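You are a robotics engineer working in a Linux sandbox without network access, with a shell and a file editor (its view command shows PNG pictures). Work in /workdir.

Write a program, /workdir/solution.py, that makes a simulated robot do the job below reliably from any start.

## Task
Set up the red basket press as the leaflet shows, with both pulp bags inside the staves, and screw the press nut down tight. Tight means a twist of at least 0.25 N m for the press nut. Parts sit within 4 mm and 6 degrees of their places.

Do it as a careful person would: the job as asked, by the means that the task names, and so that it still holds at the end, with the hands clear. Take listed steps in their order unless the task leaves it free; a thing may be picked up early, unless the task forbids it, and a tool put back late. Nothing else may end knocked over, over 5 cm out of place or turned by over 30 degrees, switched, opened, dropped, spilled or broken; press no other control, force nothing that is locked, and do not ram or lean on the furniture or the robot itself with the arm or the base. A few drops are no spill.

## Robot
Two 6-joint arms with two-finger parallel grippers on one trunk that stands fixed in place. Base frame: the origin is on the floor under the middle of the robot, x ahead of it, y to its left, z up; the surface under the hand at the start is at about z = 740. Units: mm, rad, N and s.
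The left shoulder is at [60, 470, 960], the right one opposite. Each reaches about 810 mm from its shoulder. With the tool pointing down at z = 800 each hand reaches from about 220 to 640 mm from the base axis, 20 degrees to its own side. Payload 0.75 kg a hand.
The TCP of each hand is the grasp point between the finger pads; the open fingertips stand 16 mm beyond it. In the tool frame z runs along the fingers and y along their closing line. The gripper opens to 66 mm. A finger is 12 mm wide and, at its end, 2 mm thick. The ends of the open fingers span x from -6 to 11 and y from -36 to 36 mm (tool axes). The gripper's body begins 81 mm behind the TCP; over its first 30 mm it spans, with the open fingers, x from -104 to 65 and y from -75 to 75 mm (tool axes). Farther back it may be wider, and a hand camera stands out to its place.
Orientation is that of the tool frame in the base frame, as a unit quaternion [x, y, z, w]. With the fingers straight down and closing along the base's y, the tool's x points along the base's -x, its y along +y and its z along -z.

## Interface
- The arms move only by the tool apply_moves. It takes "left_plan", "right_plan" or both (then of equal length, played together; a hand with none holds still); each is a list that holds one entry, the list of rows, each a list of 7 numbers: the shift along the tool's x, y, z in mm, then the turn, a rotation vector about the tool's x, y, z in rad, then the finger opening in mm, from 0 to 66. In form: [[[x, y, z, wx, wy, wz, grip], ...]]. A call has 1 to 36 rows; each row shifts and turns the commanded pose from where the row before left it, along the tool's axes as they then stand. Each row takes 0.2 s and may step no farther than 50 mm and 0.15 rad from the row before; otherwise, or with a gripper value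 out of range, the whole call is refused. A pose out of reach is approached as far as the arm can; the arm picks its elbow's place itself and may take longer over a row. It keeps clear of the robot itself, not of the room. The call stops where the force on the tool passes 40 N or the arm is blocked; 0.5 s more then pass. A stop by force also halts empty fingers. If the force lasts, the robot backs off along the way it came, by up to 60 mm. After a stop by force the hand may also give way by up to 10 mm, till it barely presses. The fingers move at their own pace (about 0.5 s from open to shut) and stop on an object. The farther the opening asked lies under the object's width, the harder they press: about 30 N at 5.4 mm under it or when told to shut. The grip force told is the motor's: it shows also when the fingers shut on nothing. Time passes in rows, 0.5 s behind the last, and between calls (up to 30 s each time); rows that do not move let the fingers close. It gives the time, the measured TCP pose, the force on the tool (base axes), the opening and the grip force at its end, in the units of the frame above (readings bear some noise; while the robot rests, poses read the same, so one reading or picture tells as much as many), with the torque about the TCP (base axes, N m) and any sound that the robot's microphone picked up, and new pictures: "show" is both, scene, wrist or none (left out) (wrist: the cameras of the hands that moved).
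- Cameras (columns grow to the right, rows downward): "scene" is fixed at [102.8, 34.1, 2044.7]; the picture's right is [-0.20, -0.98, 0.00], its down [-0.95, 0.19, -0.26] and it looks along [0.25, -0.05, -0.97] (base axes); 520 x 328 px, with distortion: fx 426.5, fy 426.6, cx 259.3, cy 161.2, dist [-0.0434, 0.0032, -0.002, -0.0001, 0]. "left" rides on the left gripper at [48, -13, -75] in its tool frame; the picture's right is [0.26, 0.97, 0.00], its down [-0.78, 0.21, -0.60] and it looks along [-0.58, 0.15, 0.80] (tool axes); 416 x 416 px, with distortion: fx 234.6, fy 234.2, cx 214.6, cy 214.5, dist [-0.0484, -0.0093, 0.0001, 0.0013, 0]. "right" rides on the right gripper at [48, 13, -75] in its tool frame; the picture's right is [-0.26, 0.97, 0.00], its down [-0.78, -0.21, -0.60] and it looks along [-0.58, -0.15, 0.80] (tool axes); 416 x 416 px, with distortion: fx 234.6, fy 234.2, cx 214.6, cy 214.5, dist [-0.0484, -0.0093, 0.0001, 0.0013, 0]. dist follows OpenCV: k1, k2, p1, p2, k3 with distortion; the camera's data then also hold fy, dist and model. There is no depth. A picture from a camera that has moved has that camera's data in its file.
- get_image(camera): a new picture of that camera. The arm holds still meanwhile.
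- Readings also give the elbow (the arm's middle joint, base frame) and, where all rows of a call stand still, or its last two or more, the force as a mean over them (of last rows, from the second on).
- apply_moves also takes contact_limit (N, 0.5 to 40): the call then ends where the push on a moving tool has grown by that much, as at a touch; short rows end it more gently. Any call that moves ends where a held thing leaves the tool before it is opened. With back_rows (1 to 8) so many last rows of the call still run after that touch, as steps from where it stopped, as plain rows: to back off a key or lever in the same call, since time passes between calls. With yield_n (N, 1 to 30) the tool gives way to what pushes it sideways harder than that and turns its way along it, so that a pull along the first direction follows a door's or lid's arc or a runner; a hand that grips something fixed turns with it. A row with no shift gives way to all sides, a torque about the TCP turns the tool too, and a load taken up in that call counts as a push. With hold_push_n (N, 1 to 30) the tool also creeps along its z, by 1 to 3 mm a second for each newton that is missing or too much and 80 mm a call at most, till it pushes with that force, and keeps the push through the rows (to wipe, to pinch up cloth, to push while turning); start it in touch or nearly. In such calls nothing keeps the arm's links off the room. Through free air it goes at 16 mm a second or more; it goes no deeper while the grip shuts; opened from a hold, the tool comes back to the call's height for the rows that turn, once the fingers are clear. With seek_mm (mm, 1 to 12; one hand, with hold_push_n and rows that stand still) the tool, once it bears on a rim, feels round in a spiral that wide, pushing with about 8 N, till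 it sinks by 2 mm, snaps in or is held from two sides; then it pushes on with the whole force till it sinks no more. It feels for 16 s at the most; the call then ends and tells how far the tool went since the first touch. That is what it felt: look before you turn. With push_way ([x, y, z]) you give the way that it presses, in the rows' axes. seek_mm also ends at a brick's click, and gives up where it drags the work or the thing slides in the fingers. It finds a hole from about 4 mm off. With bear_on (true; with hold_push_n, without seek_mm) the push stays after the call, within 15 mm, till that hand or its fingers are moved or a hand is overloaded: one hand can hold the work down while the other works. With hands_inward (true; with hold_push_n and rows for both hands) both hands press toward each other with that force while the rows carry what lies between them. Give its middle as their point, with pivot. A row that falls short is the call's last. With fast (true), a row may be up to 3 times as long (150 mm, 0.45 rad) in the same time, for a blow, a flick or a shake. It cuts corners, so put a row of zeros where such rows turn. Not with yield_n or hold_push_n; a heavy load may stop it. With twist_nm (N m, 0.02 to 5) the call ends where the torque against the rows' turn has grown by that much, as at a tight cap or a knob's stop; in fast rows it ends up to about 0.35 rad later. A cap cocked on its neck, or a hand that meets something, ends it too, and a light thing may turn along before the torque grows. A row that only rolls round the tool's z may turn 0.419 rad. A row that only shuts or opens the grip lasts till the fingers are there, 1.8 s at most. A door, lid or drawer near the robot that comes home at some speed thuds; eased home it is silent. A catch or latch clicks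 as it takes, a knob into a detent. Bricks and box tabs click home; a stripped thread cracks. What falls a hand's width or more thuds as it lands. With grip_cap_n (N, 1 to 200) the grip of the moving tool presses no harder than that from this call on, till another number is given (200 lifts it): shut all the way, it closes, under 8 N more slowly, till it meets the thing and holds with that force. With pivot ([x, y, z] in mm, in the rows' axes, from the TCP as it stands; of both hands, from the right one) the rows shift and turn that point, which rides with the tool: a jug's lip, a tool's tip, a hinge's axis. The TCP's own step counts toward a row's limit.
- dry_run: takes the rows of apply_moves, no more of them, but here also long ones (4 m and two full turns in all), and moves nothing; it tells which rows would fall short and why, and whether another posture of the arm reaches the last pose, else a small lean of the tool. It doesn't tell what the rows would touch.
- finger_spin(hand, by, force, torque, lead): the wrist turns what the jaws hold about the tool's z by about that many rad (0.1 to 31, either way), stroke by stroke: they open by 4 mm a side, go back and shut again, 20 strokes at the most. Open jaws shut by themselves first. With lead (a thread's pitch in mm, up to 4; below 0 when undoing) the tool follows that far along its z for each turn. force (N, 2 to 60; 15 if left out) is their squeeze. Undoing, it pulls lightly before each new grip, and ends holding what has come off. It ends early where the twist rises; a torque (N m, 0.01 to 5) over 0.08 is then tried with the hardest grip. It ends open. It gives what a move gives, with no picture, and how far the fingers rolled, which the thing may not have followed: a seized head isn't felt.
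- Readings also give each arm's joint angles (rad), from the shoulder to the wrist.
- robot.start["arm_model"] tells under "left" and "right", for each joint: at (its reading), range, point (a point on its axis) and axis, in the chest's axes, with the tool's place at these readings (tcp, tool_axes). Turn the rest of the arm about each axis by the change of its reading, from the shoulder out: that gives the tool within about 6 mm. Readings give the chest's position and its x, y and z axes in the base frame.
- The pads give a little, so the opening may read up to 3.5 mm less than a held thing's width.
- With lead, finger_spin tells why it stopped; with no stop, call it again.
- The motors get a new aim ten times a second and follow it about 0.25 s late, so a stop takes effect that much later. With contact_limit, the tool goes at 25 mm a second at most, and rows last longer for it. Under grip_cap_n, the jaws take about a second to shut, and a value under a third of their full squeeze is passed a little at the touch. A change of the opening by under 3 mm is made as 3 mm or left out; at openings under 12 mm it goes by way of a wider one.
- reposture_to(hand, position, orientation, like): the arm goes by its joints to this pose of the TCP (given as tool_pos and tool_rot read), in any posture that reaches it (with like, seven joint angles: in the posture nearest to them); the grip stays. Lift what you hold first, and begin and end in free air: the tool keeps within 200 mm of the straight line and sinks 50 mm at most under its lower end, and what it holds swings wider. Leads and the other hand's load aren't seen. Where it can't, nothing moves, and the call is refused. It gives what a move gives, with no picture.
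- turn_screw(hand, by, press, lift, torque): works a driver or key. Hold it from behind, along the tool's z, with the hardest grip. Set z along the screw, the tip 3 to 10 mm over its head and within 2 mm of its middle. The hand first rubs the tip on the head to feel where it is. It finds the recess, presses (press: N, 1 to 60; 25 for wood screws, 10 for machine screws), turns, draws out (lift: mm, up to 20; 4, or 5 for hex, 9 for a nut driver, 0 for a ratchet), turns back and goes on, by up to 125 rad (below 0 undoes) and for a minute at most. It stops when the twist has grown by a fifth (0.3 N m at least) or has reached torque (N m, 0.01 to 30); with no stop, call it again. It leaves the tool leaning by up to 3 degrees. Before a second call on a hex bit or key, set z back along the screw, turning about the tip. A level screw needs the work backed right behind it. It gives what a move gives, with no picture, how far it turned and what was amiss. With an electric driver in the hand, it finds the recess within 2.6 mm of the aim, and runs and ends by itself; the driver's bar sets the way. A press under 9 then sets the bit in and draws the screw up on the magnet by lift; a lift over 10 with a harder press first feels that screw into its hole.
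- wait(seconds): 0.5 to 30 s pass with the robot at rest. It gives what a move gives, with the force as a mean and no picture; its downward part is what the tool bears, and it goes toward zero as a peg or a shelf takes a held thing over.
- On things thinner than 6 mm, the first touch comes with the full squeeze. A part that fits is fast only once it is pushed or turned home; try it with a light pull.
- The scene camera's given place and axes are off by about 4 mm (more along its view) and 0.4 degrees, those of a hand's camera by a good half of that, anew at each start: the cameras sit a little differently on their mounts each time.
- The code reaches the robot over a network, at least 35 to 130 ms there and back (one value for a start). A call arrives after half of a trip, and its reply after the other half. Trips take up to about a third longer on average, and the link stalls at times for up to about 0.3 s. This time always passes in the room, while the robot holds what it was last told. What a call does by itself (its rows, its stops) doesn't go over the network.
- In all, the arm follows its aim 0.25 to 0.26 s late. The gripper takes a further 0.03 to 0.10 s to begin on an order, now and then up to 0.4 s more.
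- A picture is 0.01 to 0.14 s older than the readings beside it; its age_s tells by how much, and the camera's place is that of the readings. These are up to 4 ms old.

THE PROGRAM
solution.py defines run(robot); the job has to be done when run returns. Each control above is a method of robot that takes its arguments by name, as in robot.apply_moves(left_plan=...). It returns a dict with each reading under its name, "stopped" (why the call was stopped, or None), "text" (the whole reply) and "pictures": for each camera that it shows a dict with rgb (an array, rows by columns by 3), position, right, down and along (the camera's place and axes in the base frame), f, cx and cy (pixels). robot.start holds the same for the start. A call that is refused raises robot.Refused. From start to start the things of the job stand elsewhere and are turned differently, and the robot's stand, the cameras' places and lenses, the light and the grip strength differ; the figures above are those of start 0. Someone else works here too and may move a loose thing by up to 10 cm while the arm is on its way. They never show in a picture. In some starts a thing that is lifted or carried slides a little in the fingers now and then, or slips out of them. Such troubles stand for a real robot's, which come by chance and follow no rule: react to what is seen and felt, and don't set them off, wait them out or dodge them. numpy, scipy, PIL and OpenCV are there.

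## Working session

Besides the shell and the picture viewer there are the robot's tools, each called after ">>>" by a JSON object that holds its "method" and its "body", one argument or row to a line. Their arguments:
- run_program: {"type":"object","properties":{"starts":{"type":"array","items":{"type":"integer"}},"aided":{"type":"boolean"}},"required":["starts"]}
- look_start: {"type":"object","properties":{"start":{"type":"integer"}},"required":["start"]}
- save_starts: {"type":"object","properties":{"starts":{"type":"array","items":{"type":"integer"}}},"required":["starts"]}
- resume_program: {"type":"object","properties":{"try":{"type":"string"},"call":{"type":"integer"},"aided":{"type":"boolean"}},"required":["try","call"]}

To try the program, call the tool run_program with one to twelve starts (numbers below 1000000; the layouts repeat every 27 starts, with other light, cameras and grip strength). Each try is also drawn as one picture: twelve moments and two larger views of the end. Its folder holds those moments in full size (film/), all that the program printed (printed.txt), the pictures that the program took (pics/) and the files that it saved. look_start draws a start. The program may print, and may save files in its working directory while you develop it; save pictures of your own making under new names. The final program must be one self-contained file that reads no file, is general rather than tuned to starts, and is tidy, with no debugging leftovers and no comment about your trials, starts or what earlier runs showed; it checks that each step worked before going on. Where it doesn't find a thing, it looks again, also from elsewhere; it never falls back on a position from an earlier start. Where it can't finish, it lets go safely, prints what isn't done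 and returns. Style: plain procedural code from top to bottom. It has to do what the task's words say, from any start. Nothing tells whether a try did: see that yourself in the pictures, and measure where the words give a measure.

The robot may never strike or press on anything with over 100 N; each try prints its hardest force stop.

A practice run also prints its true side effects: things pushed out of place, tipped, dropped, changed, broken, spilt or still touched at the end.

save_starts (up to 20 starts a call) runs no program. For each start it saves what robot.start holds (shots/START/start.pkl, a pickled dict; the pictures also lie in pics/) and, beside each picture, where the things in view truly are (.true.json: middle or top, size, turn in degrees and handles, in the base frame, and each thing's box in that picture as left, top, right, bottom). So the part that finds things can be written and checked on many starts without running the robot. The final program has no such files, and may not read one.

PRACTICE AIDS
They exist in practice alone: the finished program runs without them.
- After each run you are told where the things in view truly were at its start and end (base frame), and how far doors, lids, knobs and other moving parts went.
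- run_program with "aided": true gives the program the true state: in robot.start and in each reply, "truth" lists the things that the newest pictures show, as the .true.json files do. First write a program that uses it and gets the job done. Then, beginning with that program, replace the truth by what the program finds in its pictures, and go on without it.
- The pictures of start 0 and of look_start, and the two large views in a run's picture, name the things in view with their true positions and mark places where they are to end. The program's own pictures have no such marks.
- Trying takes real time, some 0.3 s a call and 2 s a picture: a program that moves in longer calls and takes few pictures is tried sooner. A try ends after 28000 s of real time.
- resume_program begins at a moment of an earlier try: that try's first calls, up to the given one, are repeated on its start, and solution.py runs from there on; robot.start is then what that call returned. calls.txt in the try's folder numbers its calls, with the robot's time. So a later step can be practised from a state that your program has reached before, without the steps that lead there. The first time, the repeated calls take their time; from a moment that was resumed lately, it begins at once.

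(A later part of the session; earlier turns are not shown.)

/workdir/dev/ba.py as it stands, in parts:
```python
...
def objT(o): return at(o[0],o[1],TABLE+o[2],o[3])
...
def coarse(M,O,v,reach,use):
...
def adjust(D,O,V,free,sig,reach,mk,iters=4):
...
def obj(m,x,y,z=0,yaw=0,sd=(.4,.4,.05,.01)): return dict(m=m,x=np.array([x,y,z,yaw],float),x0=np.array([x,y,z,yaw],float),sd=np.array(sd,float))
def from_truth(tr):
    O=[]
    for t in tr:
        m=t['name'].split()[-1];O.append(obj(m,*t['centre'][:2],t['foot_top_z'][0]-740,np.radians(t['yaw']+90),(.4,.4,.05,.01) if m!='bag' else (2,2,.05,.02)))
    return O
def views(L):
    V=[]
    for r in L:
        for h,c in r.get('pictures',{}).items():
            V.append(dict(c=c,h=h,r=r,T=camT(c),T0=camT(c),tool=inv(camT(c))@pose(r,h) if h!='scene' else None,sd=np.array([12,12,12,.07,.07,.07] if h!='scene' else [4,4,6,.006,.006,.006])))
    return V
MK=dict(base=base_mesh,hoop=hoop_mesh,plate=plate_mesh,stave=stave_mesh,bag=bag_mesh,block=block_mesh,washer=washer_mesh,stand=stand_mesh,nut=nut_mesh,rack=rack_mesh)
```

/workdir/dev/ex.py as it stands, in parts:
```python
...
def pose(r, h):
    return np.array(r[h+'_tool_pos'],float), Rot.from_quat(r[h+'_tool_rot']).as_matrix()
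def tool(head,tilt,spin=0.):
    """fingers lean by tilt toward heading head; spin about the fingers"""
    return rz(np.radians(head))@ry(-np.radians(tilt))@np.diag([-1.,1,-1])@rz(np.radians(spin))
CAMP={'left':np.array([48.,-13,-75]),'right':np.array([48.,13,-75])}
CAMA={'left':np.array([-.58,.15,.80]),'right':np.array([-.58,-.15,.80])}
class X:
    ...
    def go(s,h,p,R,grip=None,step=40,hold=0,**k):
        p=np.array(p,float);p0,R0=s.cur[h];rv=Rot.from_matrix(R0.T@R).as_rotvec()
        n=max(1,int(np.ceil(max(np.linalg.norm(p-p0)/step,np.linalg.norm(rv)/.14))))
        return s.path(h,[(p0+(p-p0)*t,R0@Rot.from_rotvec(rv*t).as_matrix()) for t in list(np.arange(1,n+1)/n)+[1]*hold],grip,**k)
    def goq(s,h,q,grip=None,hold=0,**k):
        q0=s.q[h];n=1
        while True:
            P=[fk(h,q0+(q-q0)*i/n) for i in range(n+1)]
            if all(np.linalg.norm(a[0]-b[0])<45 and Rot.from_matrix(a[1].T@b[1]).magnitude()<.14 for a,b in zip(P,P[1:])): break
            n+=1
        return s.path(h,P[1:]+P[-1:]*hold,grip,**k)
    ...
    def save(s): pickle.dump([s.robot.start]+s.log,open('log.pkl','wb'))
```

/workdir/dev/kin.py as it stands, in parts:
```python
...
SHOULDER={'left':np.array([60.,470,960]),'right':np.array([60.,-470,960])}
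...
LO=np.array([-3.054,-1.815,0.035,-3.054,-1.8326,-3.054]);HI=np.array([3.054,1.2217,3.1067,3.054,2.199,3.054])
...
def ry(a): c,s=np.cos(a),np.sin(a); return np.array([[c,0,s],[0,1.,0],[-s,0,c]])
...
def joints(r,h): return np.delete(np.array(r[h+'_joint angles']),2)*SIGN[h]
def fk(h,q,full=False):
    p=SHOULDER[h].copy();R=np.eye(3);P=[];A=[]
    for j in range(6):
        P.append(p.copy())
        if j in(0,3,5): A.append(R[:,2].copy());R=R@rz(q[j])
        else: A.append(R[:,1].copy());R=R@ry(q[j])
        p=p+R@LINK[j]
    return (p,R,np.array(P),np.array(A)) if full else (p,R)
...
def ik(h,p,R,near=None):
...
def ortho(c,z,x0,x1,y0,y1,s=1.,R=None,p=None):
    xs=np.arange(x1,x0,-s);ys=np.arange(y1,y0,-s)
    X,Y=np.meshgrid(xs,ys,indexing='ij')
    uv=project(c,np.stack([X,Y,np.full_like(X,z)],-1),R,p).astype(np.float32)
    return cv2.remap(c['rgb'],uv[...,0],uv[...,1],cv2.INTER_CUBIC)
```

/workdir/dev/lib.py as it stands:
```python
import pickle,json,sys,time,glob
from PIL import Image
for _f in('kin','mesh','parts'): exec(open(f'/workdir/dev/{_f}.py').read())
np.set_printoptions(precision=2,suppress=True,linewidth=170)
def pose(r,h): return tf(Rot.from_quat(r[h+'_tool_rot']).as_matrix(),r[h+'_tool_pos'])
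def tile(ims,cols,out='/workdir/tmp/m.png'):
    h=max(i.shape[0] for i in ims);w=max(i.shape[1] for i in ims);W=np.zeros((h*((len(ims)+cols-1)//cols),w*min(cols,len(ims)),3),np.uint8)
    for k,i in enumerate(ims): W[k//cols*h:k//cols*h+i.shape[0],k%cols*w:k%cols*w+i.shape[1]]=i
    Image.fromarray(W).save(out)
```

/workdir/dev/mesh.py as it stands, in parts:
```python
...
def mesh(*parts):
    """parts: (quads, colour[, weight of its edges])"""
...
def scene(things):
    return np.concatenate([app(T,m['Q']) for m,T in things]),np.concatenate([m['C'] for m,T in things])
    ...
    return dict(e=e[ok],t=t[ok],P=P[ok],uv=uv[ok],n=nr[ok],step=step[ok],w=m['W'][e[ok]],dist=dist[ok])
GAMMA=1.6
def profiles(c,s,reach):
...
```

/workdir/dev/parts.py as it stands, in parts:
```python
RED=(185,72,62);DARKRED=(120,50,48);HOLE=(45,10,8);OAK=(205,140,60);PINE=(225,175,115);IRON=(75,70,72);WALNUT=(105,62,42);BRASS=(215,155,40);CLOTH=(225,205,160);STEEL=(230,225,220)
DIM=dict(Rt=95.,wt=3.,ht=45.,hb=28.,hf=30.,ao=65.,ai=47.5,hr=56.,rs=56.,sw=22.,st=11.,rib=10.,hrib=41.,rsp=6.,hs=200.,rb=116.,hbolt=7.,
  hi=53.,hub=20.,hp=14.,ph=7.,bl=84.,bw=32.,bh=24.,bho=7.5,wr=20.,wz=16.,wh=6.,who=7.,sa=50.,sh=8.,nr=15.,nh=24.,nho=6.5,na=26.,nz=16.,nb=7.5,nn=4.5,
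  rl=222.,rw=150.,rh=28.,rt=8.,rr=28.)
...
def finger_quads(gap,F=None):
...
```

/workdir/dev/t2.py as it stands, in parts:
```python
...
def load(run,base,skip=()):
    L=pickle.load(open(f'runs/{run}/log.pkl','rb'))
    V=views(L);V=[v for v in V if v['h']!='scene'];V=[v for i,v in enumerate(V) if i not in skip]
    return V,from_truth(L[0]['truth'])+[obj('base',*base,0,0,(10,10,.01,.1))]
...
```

View /workdir/tmp/m.png

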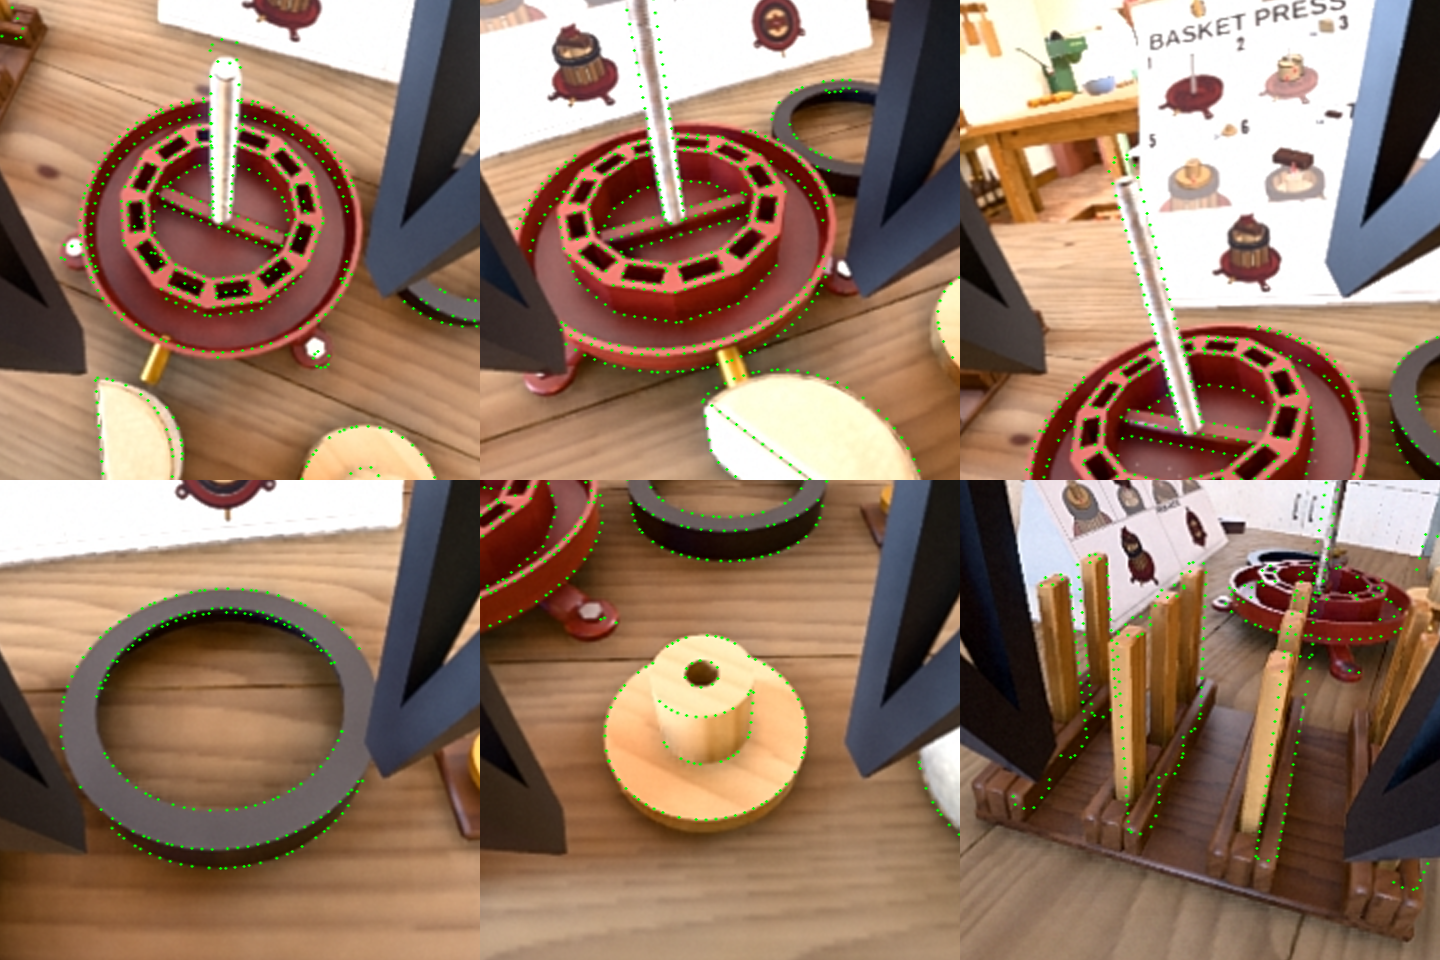

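```bash
cd /workdir
sed -i 's/^GAMMA=1.6/GAMMA=2.2/' dev/mesh.py
sed -i 's/Rt=95.,wt=3.,ht=45.,hb=28.,hf=30.,ao=65.,ai=47.5,hr=56.,rs=56.,sw=22.,st=11.,rib=10.,hrib=41.,rsp=6.,hs=200.,rb=116.,hbolt=7./Rt=95.5,wt=3.5,ht=45.5,hb=28.,hf=30.,ao=65.4,ai=47.6,hr=56.,rs=56.,sw=22.,st=10.9,rib=9.,hrib=42.,rsp=6.,hs=188.,rb=117.,hbolt=7./; s/hi=53.,hub=20.,hp=14.,ph=7./hi=53.6,hub=20.,hp=14.,ph=6.7/' dev/parts.py
cat > dev/e4.py <<'EOF'
def run(robot):
    x=X(robot);rng=np.random.default_rng(1)
    tr=robot.start['truth'];hoop=[t for t in tr if 'hoop' in t['name']][0]['centre']
    B=np.array([480,hoop[1]+170,790.])
    park={'left':ik('left',np.array([330,480,1080.]),tool(0,10)),'right':ik('right',np.array([330,-480,1080.]),tool(0,10))}
    for h,o in(('right','left'),('left','right')):
        x.goq(o,park[o]);x.goq(h,park[h],show='both')
        psi=np.degrees(np.arctan2(*(B-SHOULDER[h])[[1,0]]));n=0
        while n<44:
            R=tool(psi+rng.uniform(-60,60),rng.uniform(-10,55),rng.uniform(-40,40) if n<30 else rng.uniform(-170,170))
            p=B+rng.uniform(-50,50,3)*[1,1,.3]-R@(CAMA[h]*rng.uniform(220,430)+CAMP[h])
            q=ik(h,p,R,x.q[h])
            if q is None or (q<LO+.1).any() or (q>HI-.1).any() or q[2]<.45 or np.abs(q-x.q[h]).max()>2.5: continue
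            H=np.array([[0,0,16],[65,0,-80],[-104,0,-100],[0,75,-81],[0,-75,-81]])
            ok=True
            for t in np.linspace(0,1,12):
                pp,RR=fk(h,x.q[h]+(q-x.q[h])*t);W=H@RR.T+pp
                near=np.linalg.norm(W[:,:2]-B[:2],axis=1).min()<110
                ok&=W[:,2].min()>(965 if near else 895) and W[:,0].max()<620 and W[:,0].min()>200
            if not ok: continue
            x.goq(h,q,grip=[66,66,40,20,10,0][n%6],show='wrist',hold=2);n+=1
            if n%8==0:
                for j in(0,1,3,5):
                    d=np.eye(6)[j]*(.04 if j<2 else .15)*(-1 if j==1 else rng.choice([-1,1]))
                    if (q+d>LO).all() and (q+d<HI).all(): x.goq(h,q+d);x.goq(h,q,show='wrist',hold=2)
    h='left';x.goq(h,ik(h,np.array([450,200,1000.]),tool(-35,35)),hold=2)
    p,R=x.cur[h]
    for ax in range(3):
        print('shift',ax)
        for i in range(16):
            p=p+np.eye(3)[ax]*.5;r=x.go(h,p,R);print(pose(r,h)[0]-p,np.degrees(Rot.from_matrix(R.T@pose(r,h)[1]).as_rotvec()),(joints(r,h)-x.q[h])*1000)
    print('turn')
    for i in range(16):
        R=R@ry(.002);r=x.go(h,p,R);print(pose(r,h)[0]-p,np.degrees(Rot.from_matrix(R.T@pose(r,h)[1]).as_rotvec()),(joints(r,h)-x.q[h])*1000)
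    x.save()
EOF
cat dev/kin.py dev/ex.py dev/e4.py > solution.py
```

```text
(no output)
```

>>> {"method": "run_program", "body": {
  "starts": [3,4,22],
  "aided": true
}}

```text
start 3: the program ran to its end; ended at 364 s after 237 calls; force stops 0; side effects: none; picture: runs/007_start3/film.png
truly, at the start (base frame, mm): oak stave middle [452.0, 268.0, 803.0], turned -67.0 degrees; oak stave middle [471.0, 221.0, 803.0], turned -67.0 degrees; oak stave middle [491.0, 175.0, 803.0], turned -67.0 degrees; oak stave middle [513.0, 293.0, 803.0], turned -67.0 degrees; oak stave middle [532.0, 247.0, 803.0], turned -67.0 degrees; oak stave middle [552.0, 201.0, 803.0], turned -67.0 degrees; oak stave middle [574.0, 319.0, 803.0], turned -67.0 degrees; oak stave middle [593.0, 272.0, 803.0], turned -67.0 degrees; oak stave middle [613.0, 226.0, 803.0], turned -67.0 degrees; oak stave middle [635.0, 344.0, 803.0], turned -67.0 degrees; oak stave middle [654.0, 298.0, 803.0], turned -67.0 degrees; oak stave middle [673.0, 252.0, 803.0], turned -67.0 degrees; pulp bag middle [323.0, 114.0, 775.0], turned 168.0 degrees; pulp bag middle [334.0, -87.0, 775.0], turned -55.0 degrees; iron hoop middle [503.0, -186.0, 751.0], turned 76.0 degrees; pressing plate middle [342.0, -212.0, 765.0], turned -98.0 degrees
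truly, at the end (base frame, mm): oak stave middle [452.0, 268.0, 803.0], turned -67.0 degrees; oak stave middle [491.0, 175.0, 803.0], turned -67.0 degrees; oak stave middle [513.0, 293.0, 803.0], turned -67.0 degrees; oak stave middle [532.0, 247.0, 803.0], turned -67.0 degrees; oak stave middle [552.0, 201.0, 803.0], turned -67.0 degrees; oak stave middle [574.0, 319.0, 803.0], turned -67.0 degrees; oak stave middle [593.0, 272.0, 803.0], turned -67.0 degrees; oak stave middle [613.0, 226.0, 803.0], turned -67.0 degrees; oak stave middle [635.0, 344.0, 803.0], turned -67.0 degrees; oak stave middle [654.0, 298.0, 803.0], turned -67.0 degrees; oak stave middle [673.0, 252.0, 803.0], turned -67.0 degrees; pulp bag middle [323.0, 114.0, 775.0], turned 168.0 degrees; pulp bag middle [334.0, -87.0, 775.0], turned -55.0 degrees; iron hoop middle [503.0, -186.0, 751.0], turned 76.0 degrees; pressing plate middle [342.0, -212.0, 765.0], turned -98.0 degrees; pressing block middle [579.0, -369.0, 752.0], turned 55.0 degrees
.5] [-0.77  1.8   0.72] [-12.9   16.33   7.35  37.69   7.95 -26.31]
[ -3.1   0.  -11.9] [-0.77  1.8   0.72] [-12.9   16.82   8.47  37.62   6.34 -26.22]
[ -3.1   0.  -12.3] [-0.77  1.8   0.72] [-12.9   17.32   9.6   37.54   4.72 -26.12]
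[ -3.    0.1 -12.7] [-0.77  1.8   0.72] [-12.9   17.81  10.72  37.47   3.1  -26.03]
[ -3.5   0.4 -13.5] [-0.74  1.91  0.71] [-12.9   18.3   11.85  37.39   4.49 -25.93]
[ -3.4   0.4 -13.9] [-0.74  1.91  0.71] [-12.9   18.78  12.98  37.32   2.87 -25.84]
[ -3.7   0.6 -14.5] [-0.78  2.06  0.83] [-11.9   17.26  14.12  35.25   5.25 -23.75]
[ -3.9   0.8 -15. ] [-0.75  2.19  0.79] [-11.9   17.75  15.25  35.17   4.64 -23.65]
[ -4.2   1.1 -15.6] [-0.72  2.3   0.78] [-11.9   18.22  16.39  35.1    7.02 -23.56]
[ -4.1   1.1 -15.9] [-0.72  2.3   0.78] [-11.9   18.7   15.54  35.03   5.4  -23.47]
[ -4.1   1.1 -16.2] [-0.72  2.3   0.78] [-11.9   19.17  16.68  34.96   3.79 -23.38]
[ -4.2   1.2 -16.1] [-0.79  2.43  0.8 ] [-11.9   19.64  15.83  34.88   5.17 -23.29]
[ -4.    1.2 -16.3] [-0.83  2.33  0.81] [-11.9   20.11  15.98  34.81   3.55 -23.2 ]
[ -4.3   1.4 -16.8] [-0.79  2.43  0.8 ] [-11.9   20.58  17.13  34.74   5.94 -23.11]
turn
[ -4.2   1.5 -16.5] [-0.79  2.32  0.8 ] [-11.86  19.76  18.95  34.48   2.94 -22.85]
[ -4.    1.4 -16. ] [-0.83  2.1   0.81] [-11.83  16.94  18.78  34.22  -0.06 -22.6 ]
[ -3.7   1.2 -15.5] [-0.83  1.99  0.81] [-11.79  16.12  20.6   33.97  -3.06 -22.35]
[ -3.6   1.2 -15.3] [-0.83  1.87  0.81] [-11.76  15.3   22.43  33.72  -6.06 -22.11]
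[ -4.3   1.7 -14.1] [-0.85  2.13  0.78] [-11.72  14.47  15.26  33.46   6.94 -21.86]
[ -4.3   1.7 -13.8] [-0.85  2.02  0.78] [-11.69  13.64  17.09  33.22   3.95 -21.62]
[ -4.2   1.7 -13.6] [-0.85  1.91  0.78] [-11.66  12.81  18.92  32.97   1.95 -21.38]
[ -4.    1.5 -13.5] [-0.85  1.79  0.77] [-11.62  11.97  18.75  32.72  -1.04 -21.15]
[ -3.9   1.5 -13.3] [-0.77  1.51  0.79] [-11.59  11.13  20.59  32.48  -4.03 -20.91]
[ -4.5   2.1 -12.7] [-0.78  1.77  0.75] [-11.55  10.29  19.43  32.24   3.97 -20.68]
[ -4.4   2.  -12.5] [-0.79  1.66  0.75] [-11.52   9.44  21.27  32.     0.98 -20.45]
[ -3.6   1.5 -11. ] [-0.82  1.44  0.76] [-11.49   8.6   18.11  31.77  -2.01 -20.22]
[ -3.5   1.5 -10.9] [-0.82  1.32  0.76] [-11.45   7.75  19.95  31.53  -4.99 -18.  ]
[-4.   1.7 -9.5] [-0.73  1.55  0.7 ] [-11.42   6.89  12.8   31.3    8.02 -17.77]
[-4.   1.6 -9.4] [-0.73  1.44  0.7 ] [ -9.39   6.04  14.65  31.07   5.03 -17.55]
[-3.9  1.5 -9.2] [-0.73  1.32  0.7 ] [ -9.35   5.18  16.5   28.84   2.05 -17.33]

start 4: the program ran to its end; ended at 354 s after 237 calls; force stops 0; side effects: none; picture: runs/007_start4/film.png
truly, at the start (base frame, mm): oak stave middle [340.0, 201.0, 803.0], turned -70.0 degrees; oak stave middle [356.0, 154.0, 803.0], turned -70.0 degrees; oak stave middle [373.0, 107.0, 803.0], turned -70.0 degrees; oak stave middle [402.0, 223.0, 803.0], turned -70.0 degrees; oak stave middle [419.0, 176.0, 803.0], turned -70.0 degrees; oak stave middle [436.0, 129.0, 803.0], turned -70.0 degrees; oak stave middle [464.0, 245.0, 803.0], turned -70.0 degrees; oak stave middle [481.0, 198.0, 803.0], turned -70.0 degrees; oak stave middle [498.0, 151.0, 803.0], turned -70.0 degrees; oak stave middle [526.0, 268.0, 803.0], turned -70.0 degrees; oak stave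 middle [543.0, 221.0, 803.0], turned -70.0 degrees; oak stave middle [560.0, 174.0, 803.0], turned -70.0 degrees; pulp bag middle [370.0, 8.0, 775.0], turned -135.0 degrees; pulp bag middle [323.0, -108.0, 775.0], turned 99.0 degrees; iron hoop middle [554.0, -260.0, 751.0], turned 143.0 degrees; pressing plate middle [346.0, -269.0, 765.0], turned 177.0 degrees
truly, at the end (base frame, mm): oak stave middle [340.0, 201.0, 803.0], turned -70.0 degrees; oak stave middle [356.0, 154.0, 803.0], turned -70.0 degrees; oak stave middle [373.0, 107.0, 803.0], turned -70.0 degrees; oak stave middle [402.0, 223.0, 803.0], turned -70.0 degrees; oak stave middle [419.0, 176.0, 803.0], turned -70.0 degrees; oak stave middle [436.0, 129.0, 803.0], turned -70.0 degrees; oak stave middle [464.0, 245.0, 803.0], turned -70.0 degrees; oak stave middle [481.0, 198.0, 803.0], turned -70.0 degrees; oak stave middle [498.0, 151.0, 803.0], turned -70.0 degrees; oak stave middle [526.0, 268.0, 803.0], turned -70.0 degrees; oak stave middle [543.0, 221.0, 803.0], turned -70.0 degrees; oak stave middle [560.0, 174.0, 803.0], turned -70.0 degrees; pulp bag middle [370.0, 8.0, 775.0], turned -135.0 degrees; pulp bag middle [323.0, -108.0, 775.0], turned 99.0 degrees; iron hoop middle [554.0, -260.0, 751.0], turned 143.0 degrees; pressing plate middle [346.0, -269.0, 765.0], turned 177.0 degrees
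 0.33 -0.12] [-5.9   1.82 -5.   -6.08  8.8  -1.6 ]
shift 2
[-2.5 -2.6 -1. ] [ 0.4   0.33 -0.12] [-5.9   2.33 -1.88 -6.16  7.18 -1.5 ]
[-2.4 -2.3 -1.6] [ 0.4   0.33 -0.12] [-4.9   2.83 -0.77 -8.23  5.57  1.59]
[-2.5 -1.8 -2.1] [ 0.42  0.46 -0.16] [-4.9   3.33  0.35 -8.31  7.95  1.69]
[-2.8 -1.6 -2.9] [ 0.41  0.72 -0.04] [-2.9   3.82  1.47 -8.38  7.34  1.78]
[-3.  -1.3 -3.6] [ 0.45  0.82 -0.05] [-2.9   4.32  2.6  -8.46  9.72  1.88]
[-3.  -1.3 -3.9] [ 0.45  0.82 -0.05] [-2.9   3.81  3.72 -8.53  8.1   1.97]
[-3.3 -1.1 -4.8] [ 0.43  0.85 -0.09] [-2.9   4.3   4.85 -8.61  8.49  2.07]
[-3.2 -1.1 -5.1] [ 0.43  0.85 -0.09] [-2.9   4.78  3.98 -8.68  6.87  4.16]
[-3.6 -0.9 -5.7] [ 0.47  0.96 -0.1 ] [-2.9   5.26  5.12 -8.75  8.25  4.25]
[-3.5 -0.9 -6. ] [ 0.47  0.96 -0.1 ] [-2.9   5.75  6.25 -8.83  6.64  4.35]
[-3.4 -0.9 -6.3] [ 0.47  0.96 -0.1 ] [-2.9   6.22  7.39 -8.9   5.02  4.44]
[-3.3 -0.6 -6.4] [ 0.47  0.96 -0.1 ] [-2.9   6.7   8.54 -8.97  3.4   4.53]
[-3.8 -0.3 -7.1] [ 0.43  1.2  -0.08] [-2.9   7.17  7.68 -9.04  6.79  4.62]
[-3.8 -0.3 -7.4] [ 0.43  1.2  -0.08] [-2.9   7.64  8.83 -9.12  5.17  4.71]
[-4.1 -0.3 -7.9] [ 0.45  1.33 -0.13] [-2.9   8.11  9.98 -9.19  7.55  4.8 ]
[-4.1 -0.3 -8.1] [ 0.45  1.33 -0.13] [-2.9   6.58 10.13 -9.26  5.94  4.89]
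turn
[-4.  -0.3 -7.8] [ 0.45  1.22 -0.13] [-2.86  5.76 11.95 -9.52  2.94  5.15]
[-3.9 -0.4 -7.6] [ 0.43  0.97 -0.08] [-2.83  4.94 13.78 -9.78 -0.06  5.4 ]
[-4.5  0.  -7.3] [ 0.41  1.23 -0.11] [ -2.79   4.12  11.6  -10.03   5.94   5.65]
[-4.5  0.1 -7. ] [ 0.38  1.01 -0.1 ] [ -2.76   3.3   13.43 -10.28   2.94   5.89]
[-4.4  0.1 -6.7] [ 0.38  0.9  -0.1 ] [ -2.72   2.47  15.26 -10.54  -0.06   6.14]
[-4.2 -0.2 -5.8] [ 0.45  0.9  -0.01] [ -2.69   1.64  12.09 -10.78   3.95   6.38]
[-4.3 -0.2 -5.5] [ 0.45  0.78 -0.01] [ -2.66   0.81  11.92 -11.03   1.95   8.62]
[-4.3 -0.2 -5.3] [ 0.48  0.77 -0.02] [ -2.62  -0.03  13.75 -11.28   0.96   8.85]
[-4.2 -0.2 -5.2] [ 0.45  0.56 -0.01] [ -2.59  -0.87  15.59 -11.52  -2.03   9.09]
[-4.4  1.4 -4.4] [ 0.21  1.01 -0.12] [-2.55 -1.71 10.43 -4.76  8.97  0.32]
[-4.3  1.4 -4.1] [ 0.21  0.9  -0.12] [-2.52 -2.56 12.27 -3.    7.98  0.55]
[-4.1  1.4 -3.9] [ 0.15  0.67 -0.22] [-2.49 -3.4  12.11 -1.23  4.99 -3.22]
[-4.   1.2 -3.6] [ 0.15  0.55 -0.22] [-2.45 -4.25 13.95 -1.47  2.01 -3.  ]
[-3.9  1.1 -3.4] [ 0.15  0.44 -0.22] [-2.42 -5.11 15.8  -1.7  -0.98 -2.77]
[-4.4  1.8 -3.4] [0.07 0.62 0.04] [-2.39 -5.96 14.65  1.07  5.03 -2.55]
[-4.3  1.7 -3.2] [0.07 0.5  0.04] [-2.35 -6.82 16.5   0.84  2.05 -2.33]

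start 22: the program ran to its end; ended at 355 s after 237 calls; force stops 0; side effects: none; picture: runs/007_start22/film.png
truly, at the start (base frame, mm): oak stave middle [402.0, 276.0, 803.0], turned -87.0 degrees; oak stave middle [404.0, 226.0, 803.0], turned -87.0 degrees; oak stave middle [406.0, 176.0, 803.0], turned -87.0 degrees; oak stave middle [468.0, 279.0, 803.0], turned -87.0 degrees; oak stave middle [470.0, 229.0, 803.0], turned -87.0 degrees; oak stave middle [472.0, 179.0, 803.0], turned -87.0 degrees; oak stave middle [534.0, 282.0, 803.0], turned -87.0 degrees; oak stave middle [536.0, 232.0, 803.0], turned -87.0 degrees; oak stave middle [538.0, 182.0, 803.0], turned -87.0 degrees; oak stave middle [600.0, 285.0, 803.0], turned -87.0 degrees; oak stave middle [602.0, 235.0, 803.0], turned -87.0 degrees; oak stave middle [604.0, 185.0, 803.0], turned -87.0 degrees; pulp bag middle [372.0, 28.0, 775.0], turned -60.0 degrees; pulp bag middle [347.0, -102.0, 775.0], turned 118.0 degrees; iron hoop middle [562.0, -224.0, 751.0], turned 100.0 degrees; pressing plate middle [386.0, -225.0, 765.0], turned -173.0 degrees
truly, at the end (base frame, mm): oak stave middle [402.0, 276.0, 803.0], turned -87.0 degrees; oak stave middle [404.0, 226.0, 803.0], turned -87.0 degrees; oak stave middle [406.0, 176.0, 803.0], turned -87.0 degrees; oak stave middle [470.0, 229.0, 803.0], turned -87.0 degrees; oak stave middle [472.0, 179.0, 803.0], turned -87.0 degrees; oak stave middle [534.0, 282.0, 803.0], turned -87.0 degrees; oak stave middle [536.0, 232.0, 803.0], turned -87.0 degrees; oak stave middle [538.0, 182.0, 803.0], turned -87.0 degrees; oak stave middle [600.0, 285.0, 803.0], turned -87.0 degrees; oak stave middle [602.0, 235.0,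 803.0], turned -87.0 degrees; oak stave middle [604.0, 185.0, 803.0], turned -87.0 degrees; pulp bag middle [372.0, 28.0, 775.0], turned -60.0 degrees; pulp bag middle [347.0, -102.0, 775.0], turned 118.0 degrees; iron hoop middle [562.0, -224.0, 751.0], turned 100.0 degrees; pressing plate middle [386.0, -225.0, 765.0], turned -173.0 degrees; pressing block middle [633.0, -431.0, 752.0], turned -7.0 degrees
 -0.5 ]
[-1.4 -1.9 -5.1] [ 0.46  0.93 -0.47] [-2.9  11.83 -2.77 -9.23  7.57 -0.41]
[-1.4 -1.8 -5.6] [ 0.46  0.93 -0.47] [-2.9  12.33 -1.65 -9.31  7.95 -0.31]
[-1.4 -1.8 -6. ] [ 0.46  0.93 -0.47] [-2.9  12.82 -0.53 -9.38  6.34 -0.22]
[-1.8 -1.4 -6.6] [ 0.39  1.06 -0.45] [-0.9  11.32  0.6  -9.46  5.72 -0.12]
[-1.8 -1.4 -7. ] [ 0.36  0.96 -0.44] [ -0.9   11.81   1.72 -11.53   4.1    1.97]
[-1.8 -1.4 -7.3] [ 0.36  0.96 -0.44] [ -0.9   12.3    2.85 -11.61   2.49   2.07]
[-2.1 -1.2 -7.9] [ 0.39  1.06 -0.45] [ -0.9   12.78   3.98 -11.68   4.87   2.16]
[-2.  -1.2 -8.3] [ 0.39  1.06 -0.45] [ -0.9   13.26   3.12 -11.75   3.25   2.25]
[-2.4 -1.2 -9. ] [ 0.49  1.28 -0.37] [ -0.9   13.75   4.25 -11.83   4.64   2.35]
[-2.4 -1.2 -9.3] [ 0.56  1.14 -0.39] [ -0.9   14.22   5.39 -11.9    3.02   2.44]
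[-2.8 -0.7 -9.3] [ 0.49  1.28 -0.37] [ -0.9   13.7    6.54 -11.97   3.4    2.53]
[-2.7 -0.7 -9.6] [ 0.49  1.28 -0.37] [ -0.9   14.17   7.68 -12.04   1.79   2.62]
[-2.7 -0.8 -9.3] [ 0.49  1.28 -0.37] [ -0.9   12.64   7.83 -12.12   4.17   2.71]
[-2.6 -0.8 -9.6] [ 0.49  1.28 -0.37] [ -0.9   13.11   6.98 -12.19   2.55   2.8 ]
[-2.7 -0.7 -9.9] [ 0.49  1.28 -0.37] [ -0.9   13.58   8.13 -12.26   1.94   2.89]
turn
[-2.3 -0.8 -9.5] [ 0.49  1.17 -0.37] [ -0.86  12.76   7.95 -12.52  -1.06   3.15]
[-2.7 -0.5 -9.5] [ 0.55  1.29 -0.42] [ -0.83  11.94   9.78 -12.78   1.94   3.4 ]
[-2.6 -0.6 -9.1] [ 0.51  1.07 -0.41] [ -0.79  11.12   9.6  -13.03  -1.06   3.65]
[-2.8 -0.8 -8. ] [ 0.55  1.06 -0.42] [ -0.76  10.3    8.43 -13.28   0.94   3.89]
[-2.7 -0.8 -7.8] [ 0.55  0.95 -0.42] [ -0.72   9.47  10.26 -13.54  -2.06   4.14]
[-2.6 -0.8 -7.5] [ 0.55  0.83 -0.42] [ -0.69   8.64  12.09 -13.78  -5.05   4.38]
[-2.6 -0.5 -7.1] [ 0.55  0.72 -0.42] [ -0.66   7.81   9.92 -14.03  -1.05   4.62]
[-2.7 -0.8 -5.9] [ 0.54  0.86 -0.3 ] [ -0.62   6.97   6.75 -14.28   4.96   6.85]
[-2.6 -0.8 -5.8] [ 0.54  0.74 -0.3 ] [ -0.59   6.13   8.59 -14.52   1.97   7.09]
[-2.5 -0.8 -5.7] [ 0.54  0.63 -0.3 ] [ -0.55   3.29  10.43 -14.76  -1.03   7.32]
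[-3.3 -0.1 -5. ] [ 0.67  0.96 -0.37] [  1.48   2.44   7.27 -17.     7.98   7.55]
[-3.2 -0.1 -4.8] [ 0.67  0.85 -0.37] [  1.51   1.6    7.11 -17.23   6.99   7.78]
[-3.1 -0.1 -4.6] [ 0.67  0.74 -0.37] [  1.55   0.75   8.95 -17.47   4.01   8.  ]
[-3.  -0.5 -4.3] [ 0.67  0.62 -0.37] [  1.58  -0.11  10.8  -17.7    1.02   8.23]
[-2.9 -0.5 -4.2] [ 0.74  0.37 -0.39] [  1.61  -0.96  10.65 -17.93  -1.97   8.45]
[-3.4 -0.2 -3.3] [ 0.69  0.53 -0.41] [  1.65  -1.82   9.5  -18.16   3.05   8.67]
```

```bash
cd /workdir; ls runs; cat runs/*_start3/printed.txt | head -70 | awk 'NR<=18 || (NR>=35 && NR<=69)'
```

```text
002_start1
004_start0
005_start0
006_start11
007_start22
007_start3
007_start4
shift 0
[-3.3  3.7 -8.6] [-0.86  1.46  0.78] [ -5.94   4.44  15.9   33.44   5.91 -17.34]
[-3.   3.1 -8.7] [-0.86  1.46  0.78] [ -6.72   5.16  12.52  34.19   7.56 -18.58]
[-3.4  3.  -8.6] [-0.86  1.46  0.78] [ -7.51   4.87  14.14  34.93   7.22 -19.81]
[-4.   2.6 -9.4] [-0.86  1.55  0.67] [ -8.29   5.59  15.77  33.68   6.87 -23.05]
[-4.5  2.4 -9.3] [-0.86  1.55  0.67] [ -9.07   4.3   17.4   33.42   6.52 -22.27]
[-4.8  2.3 -9.1] [-0.89  1.45  0.68] [ -9.85   3.02  17.03  34.15   6.16 -23.5 ]
[-5.2  2.2 -9.2] [-0.83  1.56  0.77] [-10.63   3.73  18.67  34.89   5.81 -22.72]
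[-5.5  2.1 -9.1] [-0.83  1.56  0.77] [-11.41   2.44  20.3   35.62   5.45 -23.93]
[-5.3  1.9 -9.2] [-0.83  1.56  0.77] [-12.18   3.15  19.94  36.35   5.09 -25.15]
[-5.4  1.6 -9.4] [-0.83  1.56  0.77] [-12.95   2.86  20.58  37.07   4.73 -26.36]
[-5.8  1.6 -9.6] [-0.83  1.56  0.77] [-13.72   1.57  20.23  37.8    4.36 -27.56]
[-5.8  1.2 -8.6] [-0.76  1.42  0.75] [-14.49   0.28  19.88  38.52   3.99 -28.76]
[-6.1  1.1 -8.9] [-0.76  1.42  0.75] [-15.26   0.99  19.53  37.24   3.62 -28.96]
[-5.9  1.7 -9.1] [-0.76  1.42  0.75] [-13.02   1.7   21.18  35.96   3.25 -26.16]
[-5.8  2.5 -8.8] [-0.76  1.42  0.75] [-11.79   0.41  21.83  34.67   2.88 -24.35]
[-6.   2.3 -9.1] [-0.76  1.42  0.75] [-12.55   1.11  23.49  35.39   2.5  -25.54]
shift 1
shift 2
[ -2.5  -0.6 -10.2] [-0.86  1.46  0.78] [-12.9   15.33   5.12  37.84   5.18 -26.5 ]
[ -2.9  -0.3 -11. ] [-0.79  1.67  0.76] [-12.9   15.83   6.23  37.77   5.57 -26.41]
[ -3.1  -0.1 -11.5] [-0.77  1.8   0.72] [-12.9   16.33   7.35  37.69   7.95 -26.31]
[ -3.1   0.  -11.9] [-0.77  1.8   0.72] [-12.9   16.82   8.47  37.62   6.34 -26.22]
[ -3.1   0.  -12.3] [-0.77  1.8   0.72] [-12.9   17.32   9.6   37.54   4.72 -26.12]
[ -3.    0.1 -12.7] [-0.77  1.8   0.72] [-12.9   17.81  10.72  37.47   3.1  -26.03]
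[ -3.5   0.4 -13.5] [-0.74  1.91  0.71] [-12.9   18.3   11.85  37.39   4.49 -25.93]
[ -3.4   0.4 -13.9] [-0.74  1.91  0.71] [-12.9   18.78  12.98  37.32   2.87 -25.84]
[ -3.7   0.6 -14.5] [-0.78  2.06  0.83] [-11.9   17.26  14.12  35.25   5.25 -23.75]
[ -3.9   0.8 -15. ] [-0.75  2.19  0.79] [-11.9   17.75  15.25  35.17   4.64 -23.65]
[ -4.2   1.1 -15.6] [-0.72  2.3   0.78] [-11.9   18.22  16.39  35.1    7.02 -23.56]
[ -4.1   1.1 -15.9] [-0.72  2.3   0.78] [-11.9   18.7   15.54  35.03   5.4  -23.47]
[ -4.1   1.1 -16.2] [-0.72  2.3   0.78] [-11.9   19.17  16.68  34.96   3.79 -23.38]
[ -4.2   1.2 -16.1] [-0.79  2.43  0.8 ] [-11.9   19.64  15.83  34.88   5.17 -23.29]
[ -4.    1.2 -16.3] [-0.83  2.33  0.81] [-11.9   20.11  15.98  34.81   3.55 -23.2 ]
[ -4.3   1.4 -16.8] [-0.79  2.43  0.8 ] [-11.9   20.58  17.13  34.74   5.94 -23.11]
turn
[ -4.2   1.5 -16.5] [-0.79  2.32  0.8 ] [-11.86  19.76  18.95  34.48   2.94 -22.85]
[ -4.    1.4 -16. ] [-0.83  2.1   0.81] [-11.83  16.94  18.78  34.22  -0.06 -22.6 ]
[ -3.7   1.2 -15.5] [-0.83  1.99  0.81] [-11.79  16.12  20.6   33.97  -3.06 -22.35]
[ -3.6   1.2 -15.3] [-0.83  1.87  0.81] [-11.76  15.3   22.43  33.72  -6.06 -22.11]
[ -4.3   1.7 -14.1] [-0.85  2.13  0.78] [-11.72  14.47  15.26  33.46   6.94 -21.86]
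[ -4.3   1.7 -13.8] [-0.85  2.02  0.78] [-11.69  13.64  17.09  33.22   3.95 -21.62]
[ -4.2   1.7 -13.6] [-0.85  1.91  0.78] [-11.66  12.81  18.92  32.97   1.95 -21.38]
[ -4.    1.5 -13.5] [-0.85  1.79  0.77] [-11.62  11.97  18.75  32.72  -1.04 -21.15]
[ -3.9   1.5 -13.3] [-0.77  1.51  0.79] [-11.59  11.13  20.59  32.48  -4.03 -20.91]
[ -4.5   2.1 -12.7] [-0.78  1.77  0.75] [-11.55  10.29  19.43  32.24   3.97 -20.68]
[ -4.4   2.  -12.5] [-0.79  1.66  0.75] [-11.52   9.44  21.27  32.     0.98 -20.45]
[ -3.6   1.5 -11. ] [-0.82  1.44  0.76] [-11.49   8.6   18.11  31.77  -2.01 -20.22]
[ -3.5   1.5 -10.9] [-0.82  1.32  0.76] [-11.45   7.75  19.95  31.53  -4.99 -18.  ]
[-4.   1.7 -9.5] [-0.73  1.55  0.7 ] [-11.42   6.89  12.8   31.3    8.02 -17.77]
[-4.   1.6 -9.4] [-0.73  1.44  0.7 ] [ -9.39   6.04  14.65  31.07   5.03 -17.55]
[-3.9  1.5 -9.2] [-0.73  1.32  0.7 ] [ -9.35   5.18  16.5   28.84   2.05 -17.33]
```

```bash
cd /workdir
cat > dev/t3.py <<'EOF'
exec(open('/workdir/dev/ba.py').read())
def world(M,O,v,fing=True):
    th=[(M[o['m']],objT(o['x'])) for o in O]
    if v.get('tool') is not None:
        if 'F' not in v: v['F']=mesh((finger_quads(v['r'][v['h']+'_finger_gap']),(30,30,35)))
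        th.append((v['F'],v['T']@v['tool']))
    return scene(th)
for run in sys.argv[1:]:
    L=pickle.load(open(f'runs/{run}/log.pkl','rb'));D=dict(DIM);M={k:f(D) for k,f in MK.items()}
    V=views(L[1:]);S=[v for v in V if v['h']=='scene'][-1];V=[v for v in V if v['h']!='scene'][1:]
    O=from_truth(L[0]['truth']);st=np.array([o['x'] for o in O if o['m']=='stave']).mean(0)
    O.append(obj('rack',st[0],st[1],0,st[3],(1,1,.01,.01)))
    I=ortho(S['c'],785,380,680,-250,200).astype(float);m=(I[...,0]>1.65*I[...,1])&(I[...,2]>.7*I[...,1])
    k=cv2.circle(np.zeros((191,191),np.float32),(95,95),95,1,-1);sc=cv2.filter2D(m.astype(np.float32),-1,k);i,j=np.unravel_index(sc.argmax(),sc.shape)
    O.append(obj('base',680-i,200-j,0,0,(10,10,.01,.1)));print(O[-1]['x'])
    for s in(3,2,1): adjust(D,O,[S],[],s,6,MK)
    print(O[-1]['x'])
    for v in V: coarse(M,O,v,30,('base','hoop','plate','bag','stave'))
    for sig,reach in((3,8),(2,6),(1.5,5),(1,4)): adjust(D,O,V+[S],[],sig,reach,MK)
    free='Rt wt ht hb hf ao ai hr rs sw st rib hrib rsp hs rb hbolt hi hub hp ph rl rw rh rr'.split()
    for sig,reach in((1.5,5),(1,4),(.7,3),(.7,3)): adjust(D,O,V+[S],free,sig,reach,MK)
    print(' '.join(f'{k}={D[k]:.1f}' for k in free),O[-1]['x'])
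    for v in V+[S]:
        v.pop('F',0);v['c']={k:x for k,x in v['c'].items() if k!='soft' and isinstance(k,str)};v['r']={k:x for k,x in v['r'].items() if k!='pictures'}
    pickle.dump((D,O,V,S),open(f'tmp/ba{run}.pkl','wb'))
EOF
export OMP_NUM_THREADS=1 OPENBLAS_NUM_THREADS=1; time (python3 dev/t3.py 007_start3 > tmp/a.txt 2>&1 & python3 dev/t3.py 007_start4 007_start22; wait); cat tmp/a.txt
```

```text
[476. -42.   0.   0.]
[469.67 -50.08  -0.     0.  ]
Rt=95.9 wt=2.9 ht=45.3 hb=28.8 hf=28.0 ao=65.7 ai=47.9 hr=56.2 rs=56.5 sw=22.2 st=10.5 rib=8.9 hrib=42.0 rsp=5.8 hs=192.5 rb=117.1 hbolt=3.7 hi=53.6 hub=20.1 hp=13.9 ph=6.6 rl=228.9 rw=154.4 rh=29.7 rr=31.0 [470.23 -51.82   0.     0.  ]
[522. -54.   0.   0.]
[519.48 -50.2   -0.    -0.  ]
Rt=95.6 wt=3.0 ht=44.7 hb=28.1 hf=24.3 ao=65.4 ai=48.0 hr=55.9 rs=56.5 sw=22.3 st=10.9 rib=7.8 hrib=41.5 rsp=5.7 hs=192.6 rb=116.4 hbolt=5.2 hi=53.6 hub=20.1 hp=14.0 ph=6.8 rl=225.3 rw=155.3 rh=30.7 rr=29.9 [520.14 -51.85  -0.    -0.  ]
[465.  12.   0.   0.]
[469.47  -0.57  -0.    -0.  ]
Rt=96.1 wt=3.3 ht=45.3 hb=28.8 hf=27.4 ao=65.6 ai=47.7 hr=56.0 rs=56.5 sw=22.2 st=10.5 rib=8.9 hrib=41.4 rsp=5.6 hs=192.3 rb=117.2 hbolt=4.1 hi=53.5 hub=20.1 hp=13.9 ph=6.8 rl=236.2 rw=155.7 rh=29.2 rr=31.0 [469.4   -1.97   0.    -0.  ]
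real	6m57.738s
user	10m7.153s
sys	0m10.146s
```

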